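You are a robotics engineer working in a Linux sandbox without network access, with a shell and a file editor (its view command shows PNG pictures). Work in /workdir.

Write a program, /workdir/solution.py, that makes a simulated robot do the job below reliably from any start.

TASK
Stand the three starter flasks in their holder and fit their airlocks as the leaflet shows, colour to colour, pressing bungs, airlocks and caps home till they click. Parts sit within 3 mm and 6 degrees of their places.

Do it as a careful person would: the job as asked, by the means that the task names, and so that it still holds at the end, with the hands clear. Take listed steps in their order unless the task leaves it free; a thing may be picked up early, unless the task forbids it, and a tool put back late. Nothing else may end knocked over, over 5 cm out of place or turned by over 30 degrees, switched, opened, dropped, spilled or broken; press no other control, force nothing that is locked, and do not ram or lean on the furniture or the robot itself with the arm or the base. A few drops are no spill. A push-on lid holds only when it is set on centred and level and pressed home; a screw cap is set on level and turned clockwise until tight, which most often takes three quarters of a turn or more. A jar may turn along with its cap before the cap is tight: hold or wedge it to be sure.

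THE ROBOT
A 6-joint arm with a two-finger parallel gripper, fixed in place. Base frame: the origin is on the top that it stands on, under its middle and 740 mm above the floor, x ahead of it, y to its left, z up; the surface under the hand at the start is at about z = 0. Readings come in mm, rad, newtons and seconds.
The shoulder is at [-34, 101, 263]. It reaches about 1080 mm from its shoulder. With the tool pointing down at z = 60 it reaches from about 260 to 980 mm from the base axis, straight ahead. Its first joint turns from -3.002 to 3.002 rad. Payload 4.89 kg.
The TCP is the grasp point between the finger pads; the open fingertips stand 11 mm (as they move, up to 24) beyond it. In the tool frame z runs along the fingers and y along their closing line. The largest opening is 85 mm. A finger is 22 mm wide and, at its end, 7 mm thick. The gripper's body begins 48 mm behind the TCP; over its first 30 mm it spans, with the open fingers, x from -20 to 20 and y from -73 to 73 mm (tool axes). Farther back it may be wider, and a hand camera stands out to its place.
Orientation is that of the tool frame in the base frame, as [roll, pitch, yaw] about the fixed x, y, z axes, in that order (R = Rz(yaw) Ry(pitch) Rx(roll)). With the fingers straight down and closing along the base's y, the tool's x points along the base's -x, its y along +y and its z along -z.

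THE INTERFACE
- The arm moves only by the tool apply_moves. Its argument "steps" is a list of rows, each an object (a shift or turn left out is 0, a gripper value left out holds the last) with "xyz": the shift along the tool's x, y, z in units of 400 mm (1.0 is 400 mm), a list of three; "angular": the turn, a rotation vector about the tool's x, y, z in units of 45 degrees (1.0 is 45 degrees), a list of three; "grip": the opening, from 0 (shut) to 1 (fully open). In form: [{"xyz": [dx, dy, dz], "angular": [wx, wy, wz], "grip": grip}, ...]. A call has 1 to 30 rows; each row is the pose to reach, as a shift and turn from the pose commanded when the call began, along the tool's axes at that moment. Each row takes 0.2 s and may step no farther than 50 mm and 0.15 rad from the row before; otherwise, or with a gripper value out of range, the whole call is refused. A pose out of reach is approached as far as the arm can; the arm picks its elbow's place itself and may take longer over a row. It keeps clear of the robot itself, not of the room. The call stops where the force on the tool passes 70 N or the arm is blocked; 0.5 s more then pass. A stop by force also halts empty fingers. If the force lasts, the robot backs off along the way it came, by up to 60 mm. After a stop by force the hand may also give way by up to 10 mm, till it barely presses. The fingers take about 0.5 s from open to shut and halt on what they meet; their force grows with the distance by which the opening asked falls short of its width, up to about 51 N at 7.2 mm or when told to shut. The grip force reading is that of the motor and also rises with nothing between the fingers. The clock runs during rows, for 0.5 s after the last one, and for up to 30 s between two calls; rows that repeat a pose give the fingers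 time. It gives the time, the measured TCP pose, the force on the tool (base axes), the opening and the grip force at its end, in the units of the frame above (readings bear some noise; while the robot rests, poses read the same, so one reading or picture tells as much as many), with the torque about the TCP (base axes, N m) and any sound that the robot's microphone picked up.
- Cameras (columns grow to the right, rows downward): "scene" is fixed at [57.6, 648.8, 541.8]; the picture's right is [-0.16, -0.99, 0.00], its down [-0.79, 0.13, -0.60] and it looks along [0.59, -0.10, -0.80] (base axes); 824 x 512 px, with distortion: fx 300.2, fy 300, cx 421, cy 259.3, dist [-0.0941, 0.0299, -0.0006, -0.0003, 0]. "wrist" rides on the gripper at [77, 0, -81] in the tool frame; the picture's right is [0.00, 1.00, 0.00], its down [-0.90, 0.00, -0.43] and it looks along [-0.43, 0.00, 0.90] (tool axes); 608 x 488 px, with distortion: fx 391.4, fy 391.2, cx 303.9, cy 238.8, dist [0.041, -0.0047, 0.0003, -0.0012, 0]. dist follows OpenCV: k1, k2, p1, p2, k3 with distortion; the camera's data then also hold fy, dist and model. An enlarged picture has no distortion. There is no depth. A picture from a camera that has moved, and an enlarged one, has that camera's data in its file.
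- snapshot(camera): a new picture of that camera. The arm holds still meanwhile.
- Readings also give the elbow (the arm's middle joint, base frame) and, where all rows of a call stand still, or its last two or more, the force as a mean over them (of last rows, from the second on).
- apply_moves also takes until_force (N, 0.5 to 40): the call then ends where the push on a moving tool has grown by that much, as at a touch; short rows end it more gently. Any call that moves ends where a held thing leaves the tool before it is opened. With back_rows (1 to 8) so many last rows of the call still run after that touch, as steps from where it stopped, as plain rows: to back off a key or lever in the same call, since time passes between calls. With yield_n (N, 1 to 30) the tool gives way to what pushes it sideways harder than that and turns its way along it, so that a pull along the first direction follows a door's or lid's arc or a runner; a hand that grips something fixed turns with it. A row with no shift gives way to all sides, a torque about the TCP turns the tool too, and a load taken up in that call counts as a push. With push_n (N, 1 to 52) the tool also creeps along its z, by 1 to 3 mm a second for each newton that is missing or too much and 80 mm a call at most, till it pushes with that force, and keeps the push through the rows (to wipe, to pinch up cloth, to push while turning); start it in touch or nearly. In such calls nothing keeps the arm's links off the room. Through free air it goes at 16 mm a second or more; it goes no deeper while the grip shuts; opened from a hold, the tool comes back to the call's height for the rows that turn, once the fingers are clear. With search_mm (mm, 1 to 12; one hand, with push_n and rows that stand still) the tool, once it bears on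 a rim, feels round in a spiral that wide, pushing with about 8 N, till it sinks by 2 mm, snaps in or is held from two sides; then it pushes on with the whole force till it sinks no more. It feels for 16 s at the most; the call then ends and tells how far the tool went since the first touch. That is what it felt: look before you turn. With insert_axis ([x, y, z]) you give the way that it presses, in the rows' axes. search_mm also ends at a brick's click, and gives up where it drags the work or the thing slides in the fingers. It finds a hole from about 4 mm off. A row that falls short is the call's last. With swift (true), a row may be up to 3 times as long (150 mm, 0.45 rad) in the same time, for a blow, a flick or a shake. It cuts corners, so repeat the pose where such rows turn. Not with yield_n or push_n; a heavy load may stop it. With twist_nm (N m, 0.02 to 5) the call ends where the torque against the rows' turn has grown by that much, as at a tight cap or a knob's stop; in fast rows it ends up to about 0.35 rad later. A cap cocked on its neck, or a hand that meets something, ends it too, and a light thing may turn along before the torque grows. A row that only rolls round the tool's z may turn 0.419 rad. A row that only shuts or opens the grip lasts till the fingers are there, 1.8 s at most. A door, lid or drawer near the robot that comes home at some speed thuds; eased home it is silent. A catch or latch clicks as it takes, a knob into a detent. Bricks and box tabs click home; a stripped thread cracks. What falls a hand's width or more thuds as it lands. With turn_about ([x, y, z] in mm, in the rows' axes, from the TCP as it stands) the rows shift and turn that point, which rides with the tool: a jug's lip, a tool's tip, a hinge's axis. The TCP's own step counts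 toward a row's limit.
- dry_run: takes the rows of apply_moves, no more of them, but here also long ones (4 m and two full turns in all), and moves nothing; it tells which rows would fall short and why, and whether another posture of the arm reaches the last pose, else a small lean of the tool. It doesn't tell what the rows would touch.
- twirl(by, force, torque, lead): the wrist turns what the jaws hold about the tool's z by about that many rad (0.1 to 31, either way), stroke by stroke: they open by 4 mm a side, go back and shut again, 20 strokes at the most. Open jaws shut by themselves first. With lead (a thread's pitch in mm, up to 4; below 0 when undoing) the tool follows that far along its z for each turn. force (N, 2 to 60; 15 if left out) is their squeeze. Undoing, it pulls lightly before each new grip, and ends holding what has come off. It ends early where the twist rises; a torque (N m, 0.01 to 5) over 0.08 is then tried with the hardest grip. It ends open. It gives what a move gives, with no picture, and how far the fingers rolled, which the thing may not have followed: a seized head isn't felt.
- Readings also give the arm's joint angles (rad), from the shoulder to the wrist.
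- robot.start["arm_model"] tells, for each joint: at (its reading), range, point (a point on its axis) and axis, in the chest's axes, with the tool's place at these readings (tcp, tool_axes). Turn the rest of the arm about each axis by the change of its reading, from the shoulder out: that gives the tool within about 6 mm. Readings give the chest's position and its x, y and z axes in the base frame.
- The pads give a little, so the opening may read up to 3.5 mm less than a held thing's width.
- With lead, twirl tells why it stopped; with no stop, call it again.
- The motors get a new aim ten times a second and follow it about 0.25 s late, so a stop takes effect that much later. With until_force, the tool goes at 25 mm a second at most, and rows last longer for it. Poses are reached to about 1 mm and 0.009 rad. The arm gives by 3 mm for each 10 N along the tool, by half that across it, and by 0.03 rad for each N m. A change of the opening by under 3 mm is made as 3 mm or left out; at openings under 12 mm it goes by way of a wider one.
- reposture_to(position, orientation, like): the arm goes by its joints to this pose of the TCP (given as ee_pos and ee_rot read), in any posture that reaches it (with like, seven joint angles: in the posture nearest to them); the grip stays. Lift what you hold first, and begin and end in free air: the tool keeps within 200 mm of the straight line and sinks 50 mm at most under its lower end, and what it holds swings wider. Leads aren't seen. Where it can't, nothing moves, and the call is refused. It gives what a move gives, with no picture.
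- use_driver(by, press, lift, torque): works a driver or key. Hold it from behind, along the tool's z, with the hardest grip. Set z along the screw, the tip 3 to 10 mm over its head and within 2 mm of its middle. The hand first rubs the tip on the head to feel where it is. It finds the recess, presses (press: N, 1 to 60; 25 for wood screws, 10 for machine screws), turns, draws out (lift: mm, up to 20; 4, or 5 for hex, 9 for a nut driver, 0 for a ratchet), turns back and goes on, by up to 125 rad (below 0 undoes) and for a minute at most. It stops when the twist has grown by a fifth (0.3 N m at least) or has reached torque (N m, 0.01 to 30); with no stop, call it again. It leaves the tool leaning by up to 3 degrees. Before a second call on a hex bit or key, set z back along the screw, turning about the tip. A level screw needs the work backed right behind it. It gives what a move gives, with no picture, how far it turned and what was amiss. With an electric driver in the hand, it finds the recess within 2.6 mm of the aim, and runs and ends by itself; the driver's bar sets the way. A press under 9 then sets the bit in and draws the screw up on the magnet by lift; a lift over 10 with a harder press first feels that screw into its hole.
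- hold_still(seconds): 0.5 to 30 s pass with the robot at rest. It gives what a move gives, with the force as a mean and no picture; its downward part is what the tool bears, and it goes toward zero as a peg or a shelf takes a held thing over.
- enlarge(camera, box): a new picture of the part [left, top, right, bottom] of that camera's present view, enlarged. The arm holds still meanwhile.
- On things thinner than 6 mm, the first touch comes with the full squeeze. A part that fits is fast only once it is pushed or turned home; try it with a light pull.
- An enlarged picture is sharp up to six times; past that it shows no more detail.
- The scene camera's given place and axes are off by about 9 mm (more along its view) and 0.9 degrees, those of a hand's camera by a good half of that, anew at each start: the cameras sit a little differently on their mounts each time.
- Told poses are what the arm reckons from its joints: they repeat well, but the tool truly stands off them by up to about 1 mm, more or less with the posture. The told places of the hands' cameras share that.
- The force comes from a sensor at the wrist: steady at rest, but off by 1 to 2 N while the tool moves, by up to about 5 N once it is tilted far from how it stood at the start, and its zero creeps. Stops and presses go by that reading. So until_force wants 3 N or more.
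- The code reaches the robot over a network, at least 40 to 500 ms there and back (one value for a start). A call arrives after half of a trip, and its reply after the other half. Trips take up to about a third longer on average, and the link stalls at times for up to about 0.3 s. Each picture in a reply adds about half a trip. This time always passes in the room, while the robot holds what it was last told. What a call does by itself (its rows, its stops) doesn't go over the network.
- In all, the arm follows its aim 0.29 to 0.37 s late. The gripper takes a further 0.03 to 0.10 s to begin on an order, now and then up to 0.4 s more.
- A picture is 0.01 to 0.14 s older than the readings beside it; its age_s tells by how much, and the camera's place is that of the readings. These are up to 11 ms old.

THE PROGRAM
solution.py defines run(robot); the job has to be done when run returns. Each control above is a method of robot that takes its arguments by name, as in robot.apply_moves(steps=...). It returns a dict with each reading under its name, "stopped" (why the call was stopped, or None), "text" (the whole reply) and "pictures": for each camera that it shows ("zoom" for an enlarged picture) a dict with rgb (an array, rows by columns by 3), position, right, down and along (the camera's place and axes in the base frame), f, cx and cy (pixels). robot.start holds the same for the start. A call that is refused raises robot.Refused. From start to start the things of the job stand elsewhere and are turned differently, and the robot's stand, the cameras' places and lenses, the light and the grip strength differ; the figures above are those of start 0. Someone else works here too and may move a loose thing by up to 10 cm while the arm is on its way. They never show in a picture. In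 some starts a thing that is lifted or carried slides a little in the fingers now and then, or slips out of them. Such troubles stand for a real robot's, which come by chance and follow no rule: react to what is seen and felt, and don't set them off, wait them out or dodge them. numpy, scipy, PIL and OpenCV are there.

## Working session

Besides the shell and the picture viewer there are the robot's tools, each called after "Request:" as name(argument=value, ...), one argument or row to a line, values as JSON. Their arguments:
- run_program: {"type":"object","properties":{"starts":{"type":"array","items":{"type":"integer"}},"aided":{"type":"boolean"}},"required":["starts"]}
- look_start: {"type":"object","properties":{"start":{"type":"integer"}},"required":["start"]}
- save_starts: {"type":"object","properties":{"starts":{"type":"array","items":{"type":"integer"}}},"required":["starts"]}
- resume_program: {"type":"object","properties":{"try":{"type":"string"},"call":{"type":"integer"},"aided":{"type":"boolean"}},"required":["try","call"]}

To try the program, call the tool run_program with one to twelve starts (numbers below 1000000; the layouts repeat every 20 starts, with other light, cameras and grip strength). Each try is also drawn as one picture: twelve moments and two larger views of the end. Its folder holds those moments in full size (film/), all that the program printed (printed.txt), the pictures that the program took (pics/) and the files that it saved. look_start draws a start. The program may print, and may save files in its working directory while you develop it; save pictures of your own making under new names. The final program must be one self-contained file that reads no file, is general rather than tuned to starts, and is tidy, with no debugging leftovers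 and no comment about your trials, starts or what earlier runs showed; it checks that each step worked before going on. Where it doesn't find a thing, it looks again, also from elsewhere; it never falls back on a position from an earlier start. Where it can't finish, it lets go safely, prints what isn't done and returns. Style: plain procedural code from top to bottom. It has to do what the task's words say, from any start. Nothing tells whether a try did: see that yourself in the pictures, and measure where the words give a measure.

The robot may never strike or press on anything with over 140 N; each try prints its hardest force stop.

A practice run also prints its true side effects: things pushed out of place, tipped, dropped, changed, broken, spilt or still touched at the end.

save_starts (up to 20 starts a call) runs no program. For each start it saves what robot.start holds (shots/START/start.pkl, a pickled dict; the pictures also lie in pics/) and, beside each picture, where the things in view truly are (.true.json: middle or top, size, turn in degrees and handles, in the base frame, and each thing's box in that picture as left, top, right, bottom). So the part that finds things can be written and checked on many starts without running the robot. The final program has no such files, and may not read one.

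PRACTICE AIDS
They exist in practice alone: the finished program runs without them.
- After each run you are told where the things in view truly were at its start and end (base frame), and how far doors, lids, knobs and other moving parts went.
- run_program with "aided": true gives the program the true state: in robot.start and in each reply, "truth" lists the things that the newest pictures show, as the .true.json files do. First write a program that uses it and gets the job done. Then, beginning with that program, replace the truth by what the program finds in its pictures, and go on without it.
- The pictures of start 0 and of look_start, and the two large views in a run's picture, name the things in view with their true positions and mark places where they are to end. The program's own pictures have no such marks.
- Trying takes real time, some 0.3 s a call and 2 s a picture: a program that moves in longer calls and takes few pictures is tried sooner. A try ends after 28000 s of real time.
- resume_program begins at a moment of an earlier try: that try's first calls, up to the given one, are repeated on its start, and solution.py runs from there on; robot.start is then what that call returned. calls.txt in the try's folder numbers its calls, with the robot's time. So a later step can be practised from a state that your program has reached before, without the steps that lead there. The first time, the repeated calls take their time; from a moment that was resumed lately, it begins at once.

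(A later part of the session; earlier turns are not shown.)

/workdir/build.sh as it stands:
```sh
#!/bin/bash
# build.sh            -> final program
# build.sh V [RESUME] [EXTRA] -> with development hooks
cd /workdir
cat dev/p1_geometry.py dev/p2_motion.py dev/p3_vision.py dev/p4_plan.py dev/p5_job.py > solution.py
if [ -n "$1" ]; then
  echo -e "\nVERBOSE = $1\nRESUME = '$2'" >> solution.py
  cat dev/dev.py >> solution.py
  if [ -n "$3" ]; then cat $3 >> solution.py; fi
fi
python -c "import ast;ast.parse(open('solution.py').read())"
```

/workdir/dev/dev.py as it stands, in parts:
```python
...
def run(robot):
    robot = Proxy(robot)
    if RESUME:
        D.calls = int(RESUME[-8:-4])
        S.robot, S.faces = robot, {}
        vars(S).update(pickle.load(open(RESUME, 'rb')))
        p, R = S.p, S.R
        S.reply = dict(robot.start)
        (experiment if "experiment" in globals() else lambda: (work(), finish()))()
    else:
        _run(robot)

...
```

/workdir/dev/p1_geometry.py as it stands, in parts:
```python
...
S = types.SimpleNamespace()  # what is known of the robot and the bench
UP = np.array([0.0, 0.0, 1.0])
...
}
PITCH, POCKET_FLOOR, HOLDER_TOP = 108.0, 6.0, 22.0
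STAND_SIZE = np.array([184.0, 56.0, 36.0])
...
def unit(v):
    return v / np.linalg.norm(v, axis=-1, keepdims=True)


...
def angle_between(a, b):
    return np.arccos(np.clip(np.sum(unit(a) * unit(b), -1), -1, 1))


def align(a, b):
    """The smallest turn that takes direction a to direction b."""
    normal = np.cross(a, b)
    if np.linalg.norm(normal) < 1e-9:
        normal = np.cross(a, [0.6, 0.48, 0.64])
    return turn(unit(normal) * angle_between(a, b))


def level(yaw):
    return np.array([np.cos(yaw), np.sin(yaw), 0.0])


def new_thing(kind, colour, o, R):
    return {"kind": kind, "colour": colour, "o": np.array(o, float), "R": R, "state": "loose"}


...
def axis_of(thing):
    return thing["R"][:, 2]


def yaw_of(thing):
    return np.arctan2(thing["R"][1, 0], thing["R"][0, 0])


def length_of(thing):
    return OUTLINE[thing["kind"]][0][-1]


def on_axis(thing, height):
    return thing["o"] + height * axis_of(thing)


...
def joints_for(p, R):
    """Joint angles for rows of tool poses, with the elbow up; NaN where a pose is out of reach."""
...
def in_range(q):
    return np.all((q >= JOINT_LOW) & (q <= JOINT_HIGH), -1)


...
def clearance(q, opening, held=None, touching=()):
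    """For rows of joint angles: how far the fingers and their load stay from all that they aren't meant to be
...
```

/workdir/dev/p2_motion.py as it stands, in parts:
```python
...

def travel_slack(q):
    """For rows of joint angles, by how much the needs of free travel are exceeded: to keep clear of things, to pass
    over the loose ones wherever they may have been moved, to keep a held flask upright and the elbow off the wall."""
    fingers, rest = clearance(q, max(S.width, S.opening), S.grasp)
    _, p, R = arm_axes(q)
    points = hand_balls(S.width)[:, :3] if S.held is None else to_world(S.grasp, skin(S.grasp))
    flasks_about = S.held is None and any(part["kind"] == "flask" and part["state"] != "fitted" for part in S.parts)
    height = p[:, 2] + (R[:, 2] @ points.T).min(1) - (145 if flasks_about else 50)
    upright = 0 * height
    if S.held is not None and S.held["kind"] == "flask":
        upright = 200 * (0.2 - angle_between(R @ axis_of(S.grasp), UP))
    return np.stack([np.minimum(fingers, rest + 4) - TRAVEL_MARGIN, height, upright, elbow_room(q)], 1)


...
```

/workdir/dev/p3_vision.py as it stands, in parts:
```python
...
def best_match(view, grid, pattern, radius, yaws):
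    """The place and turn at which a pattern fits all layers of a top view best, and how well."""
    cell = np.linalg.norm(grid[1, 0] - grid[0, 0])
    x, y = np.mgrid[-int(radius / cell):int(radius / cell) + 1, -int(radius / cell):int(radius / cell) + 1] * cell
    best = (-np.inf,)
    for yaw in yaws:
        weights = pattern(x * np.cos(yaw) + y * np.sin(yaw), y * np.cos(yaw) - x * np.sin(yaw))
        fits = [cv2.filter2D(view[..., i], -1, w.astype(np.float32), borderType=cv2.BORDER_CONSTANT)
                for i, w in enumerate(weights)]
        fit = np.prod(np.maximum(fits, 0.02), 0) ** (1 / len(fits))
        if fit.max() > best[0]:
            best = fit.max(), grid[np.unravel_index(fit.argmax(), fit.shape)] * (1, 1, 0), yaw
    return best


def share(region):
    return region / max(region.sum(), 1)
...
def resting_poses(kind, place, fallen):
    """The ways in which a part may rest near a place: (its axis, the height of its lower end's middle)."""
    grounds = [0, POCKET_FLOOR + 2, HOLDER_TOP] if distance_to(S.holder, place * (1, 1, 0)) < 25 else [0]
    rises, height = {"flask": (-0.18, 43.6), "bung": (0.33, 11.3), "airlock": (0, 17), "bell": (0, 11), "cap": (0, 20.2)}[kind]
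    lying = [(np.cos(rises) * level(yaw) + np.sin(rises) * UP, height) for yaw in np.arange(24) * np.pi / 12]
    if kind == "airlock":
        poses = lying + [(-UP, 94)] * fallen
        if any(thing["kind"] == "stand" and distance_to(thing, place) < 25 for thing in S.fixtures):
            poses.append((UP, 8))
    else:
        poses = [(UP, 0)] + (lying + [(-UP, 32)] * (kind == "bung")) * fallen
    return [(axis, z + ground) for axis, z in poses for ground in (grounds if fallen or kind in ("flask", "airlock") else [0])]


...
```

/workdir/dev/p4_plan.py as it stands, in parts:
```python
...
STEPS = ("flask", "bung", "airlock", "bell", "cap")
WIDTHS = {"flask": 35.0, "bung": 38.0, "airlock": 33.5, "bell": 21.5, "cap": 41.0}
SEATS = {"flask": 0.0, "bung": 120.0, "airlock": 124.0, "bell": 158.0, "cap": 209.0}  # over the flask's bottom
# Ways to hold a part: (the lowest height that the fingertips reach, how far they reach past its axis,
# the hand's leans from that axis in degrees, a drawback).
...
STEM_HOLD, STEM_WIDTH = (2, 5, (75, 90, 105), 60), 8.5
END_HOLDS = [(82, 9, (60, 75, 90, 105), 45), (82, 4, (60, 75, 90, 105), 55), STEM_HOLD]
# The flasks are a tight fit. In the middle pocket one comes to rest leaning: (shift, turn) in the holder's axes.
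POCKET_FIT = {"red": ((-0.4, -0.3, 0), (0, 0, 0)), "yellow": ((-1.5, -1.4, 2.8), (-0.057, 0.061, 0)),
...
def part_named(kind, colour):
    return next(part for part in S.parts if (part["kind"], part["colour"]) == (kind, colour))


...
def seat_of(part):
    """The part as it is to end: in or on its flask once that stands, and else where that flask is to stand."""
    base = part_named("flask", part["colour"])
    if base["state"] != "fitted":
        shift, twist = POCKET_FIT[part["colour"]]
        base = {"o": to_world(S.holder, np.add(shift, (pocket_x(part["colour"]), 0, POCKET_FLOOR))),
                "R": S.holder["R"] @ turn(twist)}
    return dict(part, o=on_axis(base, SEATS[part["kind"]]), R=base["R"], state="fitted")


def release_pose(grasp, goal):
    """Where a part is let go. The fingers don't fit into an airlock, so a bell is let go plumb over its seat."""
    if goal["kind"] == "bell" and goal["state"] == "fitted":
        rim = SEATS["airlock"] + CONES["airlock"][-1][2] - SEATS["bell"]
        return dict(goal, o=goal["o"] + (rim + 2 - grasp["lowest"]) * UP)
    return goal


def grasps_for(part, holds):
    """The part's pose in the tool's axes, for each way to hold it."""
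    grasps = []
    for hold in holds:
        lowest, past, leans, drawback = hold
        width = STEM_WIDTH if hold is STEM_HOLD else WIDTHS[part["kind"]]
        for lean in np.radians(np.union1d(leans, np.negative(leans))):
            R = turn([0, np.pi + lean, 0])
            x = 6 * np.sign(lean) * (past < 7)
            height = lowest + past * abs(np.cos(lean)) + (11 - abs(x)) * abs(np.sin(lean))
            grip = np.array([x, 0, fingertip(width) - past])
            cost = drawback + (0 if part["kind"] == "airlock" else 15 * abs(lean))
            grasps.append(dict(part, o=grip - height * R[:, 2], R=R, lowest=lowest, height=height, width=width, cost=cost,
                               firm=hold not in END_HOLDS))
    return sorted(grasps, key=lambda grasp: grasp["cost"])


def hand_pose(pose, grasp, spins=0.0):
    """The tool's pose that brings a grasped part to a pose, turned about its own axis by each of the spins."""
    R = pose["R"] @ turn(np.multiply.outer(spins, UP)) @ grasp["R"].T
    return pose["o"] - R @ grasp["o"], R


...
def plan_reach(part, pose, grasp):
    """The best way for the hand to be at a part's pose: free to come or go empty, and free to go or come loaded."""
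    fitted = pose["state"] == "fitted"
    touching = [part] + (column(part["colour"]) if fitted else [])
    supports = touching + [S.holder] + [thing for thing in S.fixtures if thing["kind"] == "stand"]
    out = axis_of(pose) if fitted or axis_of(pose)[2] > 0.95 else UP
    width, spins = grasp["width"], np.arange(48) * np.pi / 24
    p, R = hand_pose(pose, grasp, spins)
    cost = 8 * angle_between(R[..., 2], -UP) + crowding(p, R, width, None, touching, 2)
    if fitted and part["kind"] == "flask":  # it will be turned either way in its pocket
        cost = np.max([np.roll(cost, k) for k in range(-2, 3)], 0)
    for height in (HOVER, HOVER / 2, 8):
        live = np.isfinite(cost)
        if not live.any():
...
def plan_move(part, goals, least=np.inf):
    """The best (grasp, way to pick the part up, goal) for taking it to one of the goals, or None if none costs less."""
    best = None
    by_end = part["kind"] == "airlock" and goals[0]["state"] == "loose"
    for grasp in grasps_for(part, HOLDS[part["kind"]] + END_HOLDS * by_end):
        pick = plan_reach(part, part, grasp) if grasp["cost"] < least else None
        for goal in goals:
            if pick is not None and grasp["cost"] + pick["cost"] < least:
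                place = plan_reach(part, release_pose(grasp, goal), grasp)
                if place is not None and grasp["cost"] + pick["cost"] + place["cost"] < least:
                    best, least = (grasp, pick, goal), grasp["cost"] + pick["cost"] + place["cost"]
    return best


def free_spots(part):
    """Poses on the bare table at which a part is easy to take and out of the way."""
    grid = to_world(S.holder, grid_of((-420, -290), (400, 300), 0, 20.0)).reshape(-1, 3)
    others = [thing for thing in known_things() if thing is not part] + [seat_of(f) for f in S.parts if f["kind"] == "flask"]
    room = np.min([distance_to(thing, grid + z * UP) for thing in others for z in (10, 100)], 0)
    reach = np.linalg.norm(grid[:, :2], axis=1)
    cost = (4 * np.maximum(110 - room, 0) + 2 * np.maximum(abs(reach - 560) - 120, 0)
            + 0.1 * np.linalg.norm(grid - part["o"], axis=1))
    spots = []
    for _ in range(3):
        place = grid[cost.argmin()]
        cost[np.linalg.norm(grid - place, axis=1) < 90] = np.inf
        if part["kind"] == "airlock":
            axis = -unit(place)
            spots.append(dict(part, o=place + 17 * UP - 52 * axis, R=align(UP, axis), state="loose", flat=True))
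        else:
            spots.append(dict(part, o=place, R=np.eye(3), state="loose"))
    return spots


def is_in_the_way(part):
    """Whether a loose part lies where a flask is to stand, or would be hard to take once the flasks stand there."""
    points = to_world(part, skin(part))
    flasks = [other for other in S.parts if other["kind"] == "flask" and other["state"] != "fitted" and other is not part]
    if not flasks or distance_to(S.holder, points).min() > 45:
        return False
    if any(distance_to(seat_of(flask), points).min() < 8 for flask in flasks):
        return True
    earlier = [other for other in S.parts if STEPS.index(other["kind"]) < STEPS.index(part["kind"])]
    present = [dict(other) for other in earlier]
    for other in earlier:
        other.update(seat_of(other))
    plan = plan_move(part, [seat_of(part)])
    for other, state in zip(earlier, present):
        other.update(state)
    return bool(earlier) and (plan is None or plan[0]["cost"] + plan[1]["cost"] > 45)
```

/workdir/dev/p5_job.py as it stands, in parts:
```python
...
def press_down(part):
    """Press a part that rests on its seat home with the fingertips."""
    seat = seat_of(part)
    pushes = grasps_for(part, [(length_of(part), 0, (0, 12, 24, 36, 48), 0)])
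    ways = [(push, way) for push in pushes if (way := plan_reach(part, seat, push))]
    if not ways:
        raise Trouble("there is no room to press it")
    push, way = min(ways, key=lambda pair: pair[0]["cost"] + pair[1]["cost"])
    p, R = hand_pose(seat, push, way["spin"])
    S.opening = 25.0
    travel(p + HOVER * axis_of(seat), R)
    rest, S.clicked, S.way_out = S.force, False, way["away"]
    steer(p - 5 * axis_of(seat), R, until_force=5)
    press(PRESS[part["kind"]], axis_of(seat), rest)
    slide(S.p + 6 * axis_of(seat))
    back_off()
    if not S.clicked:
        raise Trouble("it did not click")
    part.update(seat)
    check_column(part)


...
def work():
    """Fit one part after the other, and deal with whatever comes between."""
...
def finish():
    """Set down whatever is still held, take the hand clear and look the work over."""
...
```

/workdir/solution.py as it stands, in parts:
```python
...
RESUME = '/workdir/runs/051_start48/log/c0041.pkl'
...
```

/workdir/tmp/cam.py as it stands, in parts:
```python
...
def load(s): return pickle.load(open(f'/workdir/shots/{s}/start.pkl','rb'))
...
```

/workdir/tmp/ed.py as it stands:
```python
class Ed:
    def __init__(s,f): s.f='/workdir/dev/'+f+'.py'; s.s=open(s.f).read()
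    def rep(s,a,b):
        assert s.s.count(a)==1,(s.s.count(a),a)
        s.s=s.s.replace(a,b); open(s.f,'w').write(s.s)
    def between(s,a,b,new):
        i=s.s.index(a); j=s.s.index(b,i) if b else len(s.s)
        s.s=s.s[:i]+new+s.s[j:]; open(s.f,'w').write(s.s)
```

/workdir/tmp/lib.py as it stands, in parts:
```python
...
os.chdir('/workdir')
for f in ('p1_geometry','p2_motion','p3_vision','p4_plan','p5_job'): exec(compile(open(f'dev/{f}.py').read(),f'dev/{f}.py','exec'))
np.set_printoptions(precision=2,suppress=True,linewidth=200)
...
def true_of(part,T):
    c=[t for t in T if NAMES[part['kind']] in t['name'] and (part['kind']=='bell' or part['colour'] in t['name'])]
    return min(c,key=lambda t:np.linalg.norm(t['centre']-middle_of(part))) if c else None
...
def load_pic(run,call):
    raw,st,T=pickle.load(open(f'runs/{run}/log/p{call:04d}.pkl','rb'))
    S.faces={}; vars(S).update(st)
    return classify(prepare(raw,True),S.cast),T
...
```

```bash
cd /workdir; cat > tmp/t41.py <<'E'
exec(open('/workdir/tmp/lib.py').read())
pic,T=load_pic('051_start46',90)
part=part_named('flask','red'); print(part['o'],axis_of(part),on_axis(part,120),true_of(part,T))
part['state']='loose'
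for g in grasps_for(part,[(105,9,(60,75,90,105,120,135,150),0),(95,9,(90,105,120,135,150),0)]):
    width, spins = g['width'], np.arange(48) * np.pi / 24
    p, R = hand_pose(part, g, spins)
    q=joints_for(p,R); ok=in_range(q)
    s=''
    if ok.any():
        f,r=clearance(q[ok],width+9,None,[part]); i=np.argmax(np.minimum(f-2,r-7))
        s=f'n{ok.sum()} f {f[i]:.1f} r {r[i]:.1f} tilt {np.degrees(angle_between(R[ok][i][:,2],-UP)):.0f}'
    pl=plan_reach(part,part,g)
    print(g['lowest'],round(np.degrees(np.arctan2(-g['R'][0, 2], -g['R'][2, 2]))),s,pl and round(pl['cost']))
E
python tmp/t41.py
```

```text
[274.15 192.67  43.6 ] [-0.96 -0.21 -0.18] [158.76 167.71  22.12] {'name': 'red taped flask', 'centre': [208.0, 178.0, 31.0], 'size': [85.0, 85.0, 140.0], 'yaw': -167.0, 'tilt': 101, 'foot_top_z': [-24.0, 86.0]}
105 -60 n18 f -10.4 r -10.1 tilt 54 None
105 60 n18 f -10.4 r 4.7 tilt 54 None
105 -75 n19 f -6.6 r 10.7 tilt 45 None
105 75 n19 f -6.6 r 10.7 tilt 45 None
105 -90 n31 f 8.9 r 7.7 tilt 32 109
105 90 n33 f 8.9 r 7.7 tilt 32 109
95 -90 n32 f 6.6 r 17.7 tilt 39 67
95 90 n34 f 6.6 r 17.7 tilt 39 67
105 -105 n34 f 11.3 r 10.6 tilt 30 68
105 105 n36 f 11.3 r 10.6 tilt 30 68
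95 -105 n34 f 18.4 r 16.3 tilt 30 38
95 105 n36 f 18.4 r 16.3 tilt 30 38
105 -120 n37 f 14.1 r 12.1 tilt 29 65
105 120 n40 f -17.7 r -37.7 tilt 53 None
95 -120 n39 f 21.3 r 21.0 tilt 29 34
95 120 n41 f 3.0 r -21.4 tilt 40 None
105 -135 n45 f -45.9 r -47.8 tilt 83 None
105 135 n46 f 25.2 r -43.0 tilt 35 None
95 -135 n45 f 32.2 r -53.9 tilt 35 None
95 135 n46 f 32.2 r -13.0 tilt 35 None
105 -150 n45 f -31.7 r -102.4 tilt 106 None
105 150 n46 f -50.0 r -71.2 tilt 98 None
95 -150 n45 f 37.1 r -72.4 tilt 50 None
95 150 n46 f 14.6 r -66.0 tilt 52 None
```

```bash
cd /workdir; rm -rf tmp/dev_backup_2; cp -r dev tmp/dev_backup_2; python - <<'E'
exec(open('tmp/ed.py').read())
e=Ed('p1_geometry')
e.rep('''PITCH, POCKET_FLOOR''','''# A part on its side: (the rise of its axis, the height of its lower end's middle).
LYING = {"flask": (-0.18, 43.6), "bung": (0.33, 11.3), "airlock": (0, 17), "bell": (0, 11), "cap": (0, 20.2)}
PITCH, POCKET_FLOOR''')
e.rep('''def new_thing(''','''def lying_axis(kind, heading):
    return np.cos(LYING[kind][0]) * heading + np.sin(LYING[kind][0]) * UP


def new_thing(''')
e=Ed('p3_vision')
e.between('''    rises, height = {"flask"''','''    if kind == "airlock":
        poses = lying''','''    lying = [(lying_axis(kind, level(yaw)), LYING[kind][1]) for yaw in np.arange(24) * np.pi / 12]
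''')
e=Ed('p2_motion')
e.rep('''    if S.held is not None and S.held["kind"] == "flask":
        upright =''','''    if carries_flask():
        upright =''')
e.rep('''        if S.held is not None and S.held["kind"] == "flask":
            R =''','''        if carries_flask():
            R =''')
e.rep('''def travel_slack(q):''','''def carries_flask():
    return S.held is not None and S.held["kind"] == "flask" and S.grasp["firm"]


def travel_slack(q):''')
e=Ed('p4_plan')
e.between('''WIDTHS =''','''SEATS =''','')
e.between('''# Ways to hold a part''','''# The flasks are a tight''','''# Ways to hold a part: (its width there, the lowest height that the fingertips reach, how far they reach past its axis,
# the hand's leans from that axis in degrees, a drawback).
HOLDS = {
    "flask": [(35, 113, 14, (0, 15, 30, 45), 0), (35, 113, 7, (45, 53, 60), 10)],
    "bung": [(38, 22, 0, (0, 12, 24, 36), 0), (38, 22, 5, (50, 65, 80), 20)],
    "airlock": [(33.5, 52, 9, (45, 60, 75, 90), 0), (33.5, 66, 9, (45, 60, 75, 90), 8), (33.5, 38, 9, (60, 75, 90), 8),
                (33.5, 76, 0, (0, 20), 0), (33.5, 44, 9, (105, 120, 135), 20), (33.5, 58, 4, (60, 75, 90, 105, 120), 25)],
    "bell": [(21.5, 33, 0, (0, 12, 24, 36), 0), (21.5, 33, 5, (50, 65), 20)],
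    "cap": [(41, 1.5, 0, (0, 12, 24, 36), 0), (41, 1.5, 5, (50, 65), 20)],
}
# Further ways, only to draw a part out of a corner or to turn it over.
MAKESHIFT_HOLDS = {
    "flask": [(35, 101, 9, (75, 90, 105, 120), 30)],
    "bung": [(29, 6, 5, (90, 105, 120, 135), 30)],
    "airlock": [(33.5, 82, 9, (60, 75, 90, 105), 45), (33.5, 82, 4, (60, 75, 90, 105), 55), (8.5, 2, 5, (75, 90, 105), 60)],
    "bell": [(21.5, 12, 5, (75, 90, 105, 120), 30)],
    "cap": [(41, 1, 5, (80, 100, 115, 130), 30)],
}
''')
e.rep('''        lowest, past, leans, drawback = hold
        width = STEM_WIDTH if hold is STEM_HOLD else WIDTHS[part["kind"]]
''','''        width, lowest, past, leans, drawback = hold
''')
e.rep('''firm=hold not in END_HOLDS))''','''firm=hold in HOLDS[part["kind"]]))''')
e.between('''    by_end = part''','''        pick = plan_reach(part, part''','''    makeshift = goals[0]["state"] == "loose" and (part["kind"] == "airlock" or axis_of(part)[2] < 0.95)
    for grasp in grasps_for(part, HOLDS[part["kind"]] + MAKESHIFT_HOLDS[part["kind"]] * makeshift):
''')
e.between('''            if pick is not None and grasp["cost"] + pick["cost"] < least:''','''    return best


def free_spots''','''            cost = np.inf if pick is None else grasp["cost"] + pick["cost"] + goal.get("drawback", 0)
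            place = plan_reach(part, release_pose(grasp, goal), grasp) if cost < least else None
            if place is not None and cost + place["cost"] < least:
                best, least = (grasp, pick, goal), cost + place["cost"]
''')
e.between('''    spots = []
    for _ in range(3):''','''def is_in_the_way''','''    kind, standing, lying = part["kind"], [], []
    for _ in range(3):
        place = grid[cost.argmin()]
        cost[np.linalg.norm(grid - place, axis=1) < 90] = np.inf
        standing.append(dict(part, o=place, R=np.eye(3), state="loose", drawback=0))
        lying.append(dict(part, o=place + LYING[kind][1] * UP + length_of(part) / 2 * unit(place), state="loose", flat=True,
                          R=align(UP, lying_axis(kind, -unit(place))), drawback=0 if kind == "airlock" else 60))
    return lying if kind == "airlock" else standing + lying * (axis_of(part)[2] < 0.95)


''')
e.rep('''on_axis(base, SEATS[part["kind"]]), R=base["R"], state="fitted")''','''on_axis(base, SEATS[part["kind"]]), R=base["R"], state="fitted", drawback=0)''')
e.rep('''goal.get("drawback", 0)''','''goal["drawback"]''')
e=Ed('p5_job')
e.rep('''grasps_for(part, [(length_of(part), 0, (0, 12, 24, 36, 48), 0)])''','''grasps_for(part, [(HOLDS[part["kind"]][0][0], length_of(part), 0, (0, 12, 24, 36, 48), 0)])''')
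E
grep -n "WIDTHS\|END_HOLDS\|STEM_" dev/p*.py; sed -i 's/HOLDS\[kind\]+END_HOLDS\*(kind==.airlock.)/HOLDS[kind]+MAKESHIFT_HOLDS[kind]/' tmp/t14.py
cat > tmp/t41.py <<'E'
exec(open('/workdir/tmp/lib.py').read())
pic,T=load_pic('051_start46',90)
part=part_named('flask','red')
part['state']='loose'
t=time.time()
g,pick,goal=plan_move(part,free_spots(part))
print(time.time()-t,g['lowest'],round(np.degrees(np.arctan2(-g['R'][0, 2], -g['R'][2, 2]))),pick,goal)
E
python tmp/t41.py
```

```text
Traceback (most recent call last):
  File "/workdir/tmp/t41.py", line 6, in <module>
    g,pick,goal=plan_move(part,free_spots(part))
                               ~~~~~~~~~~^^^^^^
  File "dev/p4_plan.py", line 153, in free_spots
    return lying if kind == "airlock" else standing + lying * (axis_of(part)[2] < 0.95)
                                                      ~~~~~~^~~~~~~~~~~~~~~~~~~~~~~~~~~
TypeError: can't multiply sequence by non-int of type 'numpy.bool'
```

```bash
cd /workdir; python - <<'E'
exec(open('tmp/ed.py').read())
e=Ed('p1_geometry')
e.rep('''def yaw_of(thing):''','''def is_upright(thing):
    return bool(axis_of(thing)[2] > 0.95)


def yaw_of(thing):''')
e=Ed('p4_plan')
e.rep('''standing + lying * (axis_of(part)[2] < 0.95)''','''standing + lying * (not is_upright(part))''')
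e.rep('''or axis_of(part)[2] < 0.95)''','''or not is_upright(part))''')
e.rep('''fitted or axis_of(pose)[2] > 0.95 else''','''fitted or is_upright(pose) else''')
E
python tmp/t41.py; ./build.sh 3 /workdir/runs/051_start46/log/c0076.pkl; cat runs/051_start46/calls.txt | sed -n 74,90p
```

```text
0.8175339698791504 101 -90 {'cost': np.float64(85.46242835993971), 'spin': np.float64(0.916297857297023), 'away': array([-18.73,  39.55,  54.64]), 'out': array([0., 0., 1.]), 'opening': 44} {'kind': 'flask', 'colour': 'red', 'o': array([372.21, 240.04,   0.  ]), 'R': array([[1., 0., 0.],
       [0., 1., 0.],
       [0., 0., 1.]]), 'state': 'loose', 'failures': 3, 'flat': False, 'drawback': 0}
74 148.6 s apply_moves
75 150.3 s apply_moves
76 150.4 s snapshot
77 154.2 s apply_moves
78 154.3 s snapshot
79 155.5 s apply_moves
80 157.7 s apply_moves
81 159.4 s apply_moves
82 160.7 s apply_moves
83 162.1 s apply_moves
84 163.4 s apply_moves
85 165.4 s apply_moves
86 165.5 s snapshot
87 167.5 s apply_moves
88 167.6 s snapshot
89 172.7 s apply_moves
90 172.8 s snapshot
```

```bash
cd /workdir; python - <<'E'
exec(open('tmp/ed.py').read())
e=Ed('dev')
e.rep('''        vars(S).update(pickle.load(open(RESUME, 'rb')))''','''        st = pickle.load(open(RESUME, 'rb'))
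        vars(S).update(st[1] if isinstance(st, tuple) else st)''')
E
cat > tmp/x_flasks.py <<'E'

def experiment():
    global STEPS
    _np = next_part
    def only(): 
        p = _np()
        return p if p is not None and p['kind'] == 'flask' else None
    globals()['next_part'] = only
    work(); finish()
E
./build.sh 3 /workdir/runs/051_start46/log/p0086.pkl tmp/x_flasks.py
```

```text
(no output)
```

Request:
resume_program(
  try="051_start46",
  call=86,
  aided=true,
)

```text
start 46: the program ran to its end; ended at 235 s after 40 calls; force stops 0; side effects: none; picture: runs/056_start46/film.png
truly, at the start (base frame, mm): red taped flask middle [331.0, 206.0, 70.0], turned 11.0 degrees; white airlock bell middle [-23.0, 423.0, 21.0], turned -48.0 degrees; yellow taped flask middle [23.0, 334.0, 70.0], turned 62.0 degrees; white airlock bell middle [190.0, 873.0, 21.0], turned 149.0 degrees; blue taped flask middle [285.0, 358.0, 70.0], turned -100.0 degrees; white airlock bell middle [34.0, 720.0, 21.0], turned 130.0 degrees; red bung middle [202.0, 798.0, 16.0], turned -149.0 degrees; red banded airlock middle [123.0, 655.0, 26.0], turned -53.0 degrees; red dust cap middle [292.0, 503.0, 6.0], turned -152.0 degrees; yellow bung middle [326.0, 654.0, 16.0], turned 158.0 degrees; yellow banded airlock middle [28.0, 650.0, 17.0], turned 78.0 degrees; yellow dust cap middle [6.0, 558.0, 6.0], turned 113.0 degrees; blue bung middle [88.0, 796.0, 16.0], turned 156.0 degrees; blue banded airlock middle [-50.0, 657.0, 17.0], turned -154.0 degrees; blue dust cap middle [-100.0, 870.0, 6.0], turned 167.0 degrees; wing nut middle [397.0, -100.0, 37.0], turned 90.0 degrees
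truly, at the end (base frame, mm): red taped flask middle [142.0, 431.0, 76.0], turned 85.0 degrees; white airlock bell middle [-23.0, 423.0, 21.0], turned -48.0 degrees; yellow taped flask middle [139.0, 543.0, 79.0], turned 11.0 degrees; white airlock bell middle [190.0, 873.0, 21.0], turned 149.0 degrees; blue taped flask middle [142.0, 648.0, 76.0], turned -57.0 degrees; white airlock bell middle [34.0, 720.0, 21.0], turned 130.0 degrees; red bung middle [202.0, 798.0, 16.0], turned -149.0 degrees; red banded airlock middle [434.0, 525.0, 17.0], turned 140.0 degrees; red dust cap middle [292.0, 503.0, 6.0], turned -152.0 degrees; yellow bung middle [326.0, 654.0, 16.0], turned 158.0 degrees; yellow banded airlock middle [28.0, 650.0, 17.0], turned 78.0 degrees; yellow dust cap middle [6.0, 558.0, 6.0], turned 113.0 degrees; blue bung middle [88.0, 796.0, 16.0], turned 156.0 degrees; blue banded airlock middle [-50.0, 657.0, 17.0], turned -154.0 degrees; blue dust cap middle [-100.0, 870.0, 6.0], turned 167.0 degrees
.5  0.3] F [-0.4  0.2 -3.5] T [-0.04, -0.06, -0.02] w 35.5 h [372.  239.6  45.8]  
    110 t210.8 n9  p [141.4 430.3 188.8] off [-1.  -1.2  1. ] F [ 0.  -0.4 -2.6] T [0.04, -0.01, -0.02] w 35.5 h [141.2 431.5  53. ]  
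  load 111: shift [-0.2 -0.1 -0.4] turn [ 0.1 -0.2  0. ] [red flask est [141.1 430.8 123.3] tilt 0.4 err [-0.9 -0.2  0.3] true tilt 0 z [53.0, 194.0]]
    112 t212.2 n2  p [144.2 431.7 162.4] off [ 0.2 -1.1  0.9] F [-0.3 -0.3 -2.7] T [0.03, -0.07, -0.03] w 35.5 h [144.3 432.1  27. ]  
    113 t214.2 n3 {'until_force': 5} p [142.  431.5 141.5] off [0. 0. 0.] F [ 0.  -0.1 -1.9] T [0.15, -0.1, 0.01] w 35.5 h [142.4 431.9   6.1]  stopped in row 3: the force on the tool changed by as much a
    114 t215.1 n1  p [142.  431.5 141.5] off [-0.1 -0.   3.7] F [-1.5 -3.3  8.5] T [0.11, -0.06, 0.01] w 35.5 h [142.4 431.9   6.1]  
    115 t216.0 n1  p [142.  431.5 141.5] off [0.2 0.6 7.2] F [-1.5 -0.4 13.8] T [-0.08, -0.29, 0.07] w 35.5 h [142.5 432.1   6.1]  
    116 t218.5 n9  p [142.3 431.8 141.3] off [0.7 0.7 7. ] F [ 1.4 -3.  16.2] T [0.06, 0.25, -0.07] w 35.5 h [142.6 432.    5.9]  
    117 t220.9 n8  p [142.5 432.  141.2] off [0.7 1.  6.9] F [ 1.9 -2.4 15.5] T [0.04, 0.17, -0.07] w 35.2 h [143.  432.6   5.8]  
    118 t223.2 n8  p [141.9 431.1 141. ] off [0.  0.2 6.7] F [ 0.  -5.2 14.5] T [0.09, 0.09, 0.02] w 35.2 h [142.1 431.3   5.6]  
    119 t225.5 n8  p [142.1 431.1 140.9] off [0.1 0.3 6.6] F [ 0.2 -4.2 13.3] T [0.07, 0.19, -0.03] w 35.2 h [142.9 431.7   5.5]  
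    120 t227.8 n8  p [141.5 431.8 141. ] off [-0.4  0.9  6.7] F [ 0.9 -2.6 12.9] T [-0.04, 0.18, -0.03] w 35.2 h [142.2 432.1   5.6]  
  settled 120 height -0.36
    121 t228.7 n1  p [141.4 431.3 140.9] off [-0.8  0.9  0.8] F [0.3 1.3 0.7] T [0.09, -0.07, -0.02] w 35.2 h [142.  431.6   5.5]  
    122 t229.8 n1  p [141.1 430.7 140.5] off [-1.1  0.3  0.4] F [-0.4 -0.3  0.3] T [0.03, -0.07, -0.01] w 52.9  
    123 t231.6 n5  p [141.1 431.  210.4] off [-1.1  0.6  0.3] F [-0.1 -0.4 -0.1] T [0.05, -0.04, -0.03] w 52.9  
  done NO CLICK [red flask est [141.1 431.4  76.3] tilt 0.5 err [-0.9  0.4  0.3] true tilt 0 z [6.0, 146.0]]
    125 t235.1 n13  p [169.1 499.5 478.3] off [-1.1  1.1  0.3] F [-0.6 -0.6 -0.8] T [0.08, -0.06, -0.06] w 52.9  
END red tilt 0 [6.0, 146.0] centre in holder [-1.1  0.2 76. ] est [-1.7  0.5 76.3]
END yellow tilt 6 [4.0, 154.0] centre in holder [ 2.9  3.3 79. ] est [ 3.2  3.2 77.7]
END blue tilt 0 [6.0, 146.0] centre in holder [-0.1  0.3 76. ] est [-0.4  0.8 76.3]
cpu 8
```

```bash
cd /workdir; head -42 runs/056_start46/full.txt | cut -c1-250
```

```text
  plan yellow airlock: lean -90 lowest 52 cost 0+5 open 51.5 away [ -2.3 -18.4  67.5]
  plan bell: lean -0 lowest 33 cost 0+0 open 39.5 away [ 0. -0. 70.]
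  SEARCH red flask 86
    87 t167.1 n1  p [305.4 263.6 301.5] off [0.1 0.1 0.3] F [-0.2 -1.   0.7] T [0.17, -0.03, -0.01] w 0.0  
    89 t169.4 n6  p [420.8 267.9 218.6] off [ 0.2 -0.2 -0.2] F [-0.4 -0.1 -1.1] T [-0.01, -0.03, 0.01] w 0.0  
  plan yellow airlock: lean -90 lowest 52 cost 0+5 open 51.5 away [ -2.3 -18.4  67.5]
  plan bell: lean -0 lowest 33 cost 0+0 open 39.5 away [ 0. -0. 70.]
  plan: none for red flask
  plan: none for red flask
  plan red flask: lean -90 lowest 101 cost 54+86 open 44 away [-18.8  39.5  54.6]
== aside red flask red call 90 t 169.4 cpu 4
  plan red flask: lean -90 lowest 101 cost 54+86 open 44 away [-18.8  39.5  54.6]
    91 t178.6 n23  p [143.6 216.1  88.8] off [-0.3 -0.6 -0.2] F [ 0.4 -1.2  1.9] T [0.28, 0.13, 0.03] w 44.0  
  look 92: moved 2.9 [red flask est [204.8 179.8  31.1] tilt 100.3 err [-3.2  1.8  0.1] true tilt 101 z [-24.0, 86.0]]
    93 t179.9 n2  p [152.2 198.1  62.1] off [-0.1  0.2 -0.5] F [ 0.2 -1.2  1.7] T [0.28, 0.11, 0.03] w 44.0  
    94 t182.0 n2 {'until_force': 8} p [161.  178.4  35.6] off [0.1 0.2 0.8] F [-1.3  0.2  6. ] T [0.37, 0.21, 0.04] w 44.0  
    95 t183.1 n1  p [161.1 178.1  35.4] off [ 0.2 -0.1  0.6] F [ 0.  -1.3  6.3] T [0.24, 0.06, 0.02] w 35.5  
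    96 t184.4 n3  p [160.5 177.9  80.6] off [-0.4 -0.3 -0.2] F [ 0.2 -1.1 -1.1] T [0.26, 0.32, 0.03] w 35.5 h [271.5 194.5  88.7]  
    97 t190.6 n25  p [376.  254.1 156.9] off [ 0.1  0.2 -0.7] F [ 0.1 -2.5 -2.6] T [0.13, -0.02, -0.06] w 35.5 h [372.6 240.8  45.3]  
  load 98: shift [-0.7 -0.1  0.6] turn [-0.   0.1  0.1] [red flask est [372.2 240.9 113.4] tilt 0.3 err [0.2 1.9 0.4] true tilt 1 z [42.0, 183.0]]
    99 t192.0 n2  p [376.3 253.1 125.9] off [ 0.1 -0.  -0.2] F [ 0.4 -2.4 -2. ] T [0.23, -0.05, -0.11] w 35.5 h [371.9 238.5  13.6]  
    100 t193.5 n1 {'until_force': 4} p [376.4 254.4 114.2] off [0. 0. 0.] F [ 0.9 -2.4  0.8] T [0.12, 0.03, -0.12] w 35.5 h [372.6 239.3   2. ]  stopped in row 1: the force on the tool changed by as much a
    101 t194.6 n1  p [376.4 254.4 114.2] off [0. 0. 0.] F [ 0.6 -2.5  0.5] T [0.13, -0.03, -0.13] w 52.9  
    102 t196.3 n5  p [394.  321.9 114.3] off [-0.5 -0.1  0.1] F [ 0.7 -3.   0.8] T [0.16, -0.03, -0.17] w 52.9  
  look 103: moved 1.0 [red flask est [372.9 240.8  70. ] tilt 0.0 err [-0.1  2.8  0. ] true tilt 0 z [0.0, 140.0]]
  done [red flask est [372.9 240.8  70. ] tilt 0.0 err [-0.1  2.8  0. ] true tilt 0 z [0.0, 140.0]]
  plan yellow airlock: lean -90 lowest 52 cost 0+5 open 51.5 away [ -2.3 -18.4  67.5]
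  plan bell: lean -0 lowest 33 cost 0+0 open 39.5 away [ 0. -0. 70.]
  plan red flask: lean -0 lowest 113 cost 0+6 open 53 away [-0.  0. 70.]
== fit red flask red call 103 t 196.3 cpu 7
  plan red flask: lean -0 lowest 113 cost 0+6 open 53 away [-0.  0. 70.]
    104 t201.9 n17  p [372.5 240.6 205.9] off [-0.4 -0.2  0.1] F [-0.4 -0.5 -0.1] T [0.07, -0.07, -0.02] w 52.9  
  look 105: moved 2.0 [red flask est [372.8 238.8  70. ] tilt 0.0 err [-0.2  0.8  0. ] true tilt 0 z [0.0, 140.0]]
    106 t203.2 n2  p [372.9 238.4 171.3] off [-0.5 -0.7  0.5] F [ 0.1 -0.2  0.2] T [0.02, -0.01, 0.0] w 52.9  
    107 t205.3 n2 {'until_force': 8} p [372.8 238.5 135.6] off [-0.5 -1.   0.3] F [-0.4 -0.5  0.3] T [0.06, -0.09, -0.04] w 52.9  
    108 t206.8 n1  p [372.6 238.5 135.8] off [-0.7 -1.   0.5] F [-0.7 -1.1  1.2] T [0.05, -0.04, -0.04] w 35.5  
    109 t208.2 n3  p [372.6 239.  181.6] off [-0.7 -0.5  0.3] F [-0.4  0.2 -3.5] T [-0.04, -0.06, -0.02] w 35.5 h [372.  239.6  45.8]  
    110 t210.8 n9  p [141.4 430.3 188.8] off [-1.  -1.2  1. ] F [ 0.  -0.4 -2.6] T [0.04, -0.01, -0.02] w 35.5 h [141.2 431.5  53. ]  
  load 111: shift [-0.2 -0.1 -0.4] turn [ 0.1 -0.2  0. ] [red flask est [141.1 430.8 123.3] tilt 0.4 err [-0.9 -0.2  0.3] true tilt 0 z [53.0, 194.0]]
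    112 t212.2 n2  p [144.2 431.7 162.4] off [ 0.2 -1.1  0.9] F [-0.3 -0.3 -2.7] T [0.03, -0.07, -0.03] w 35.5 h [144.3 432.1  27. ]  
    113 t214.2 n3 {'until_force': 5} p [142.  431.5 141.5] off [0. 0. 0.] F [ 0.  -0.1 -1.9] T [0.15, -0.1, 0.01] w 35.5 h [142.4 431.9   6.1]  stopped in row 3: the force on the tool changed by as much a
    114 t215.1 n1  p [142.  431.5 141.5] off [-0.1 -0.   3.7] F [-1.5 -3.3  8.5] T [0.11, -0.06, 0.01] w 35.5 h [142.4 431.9   6.1]  
```

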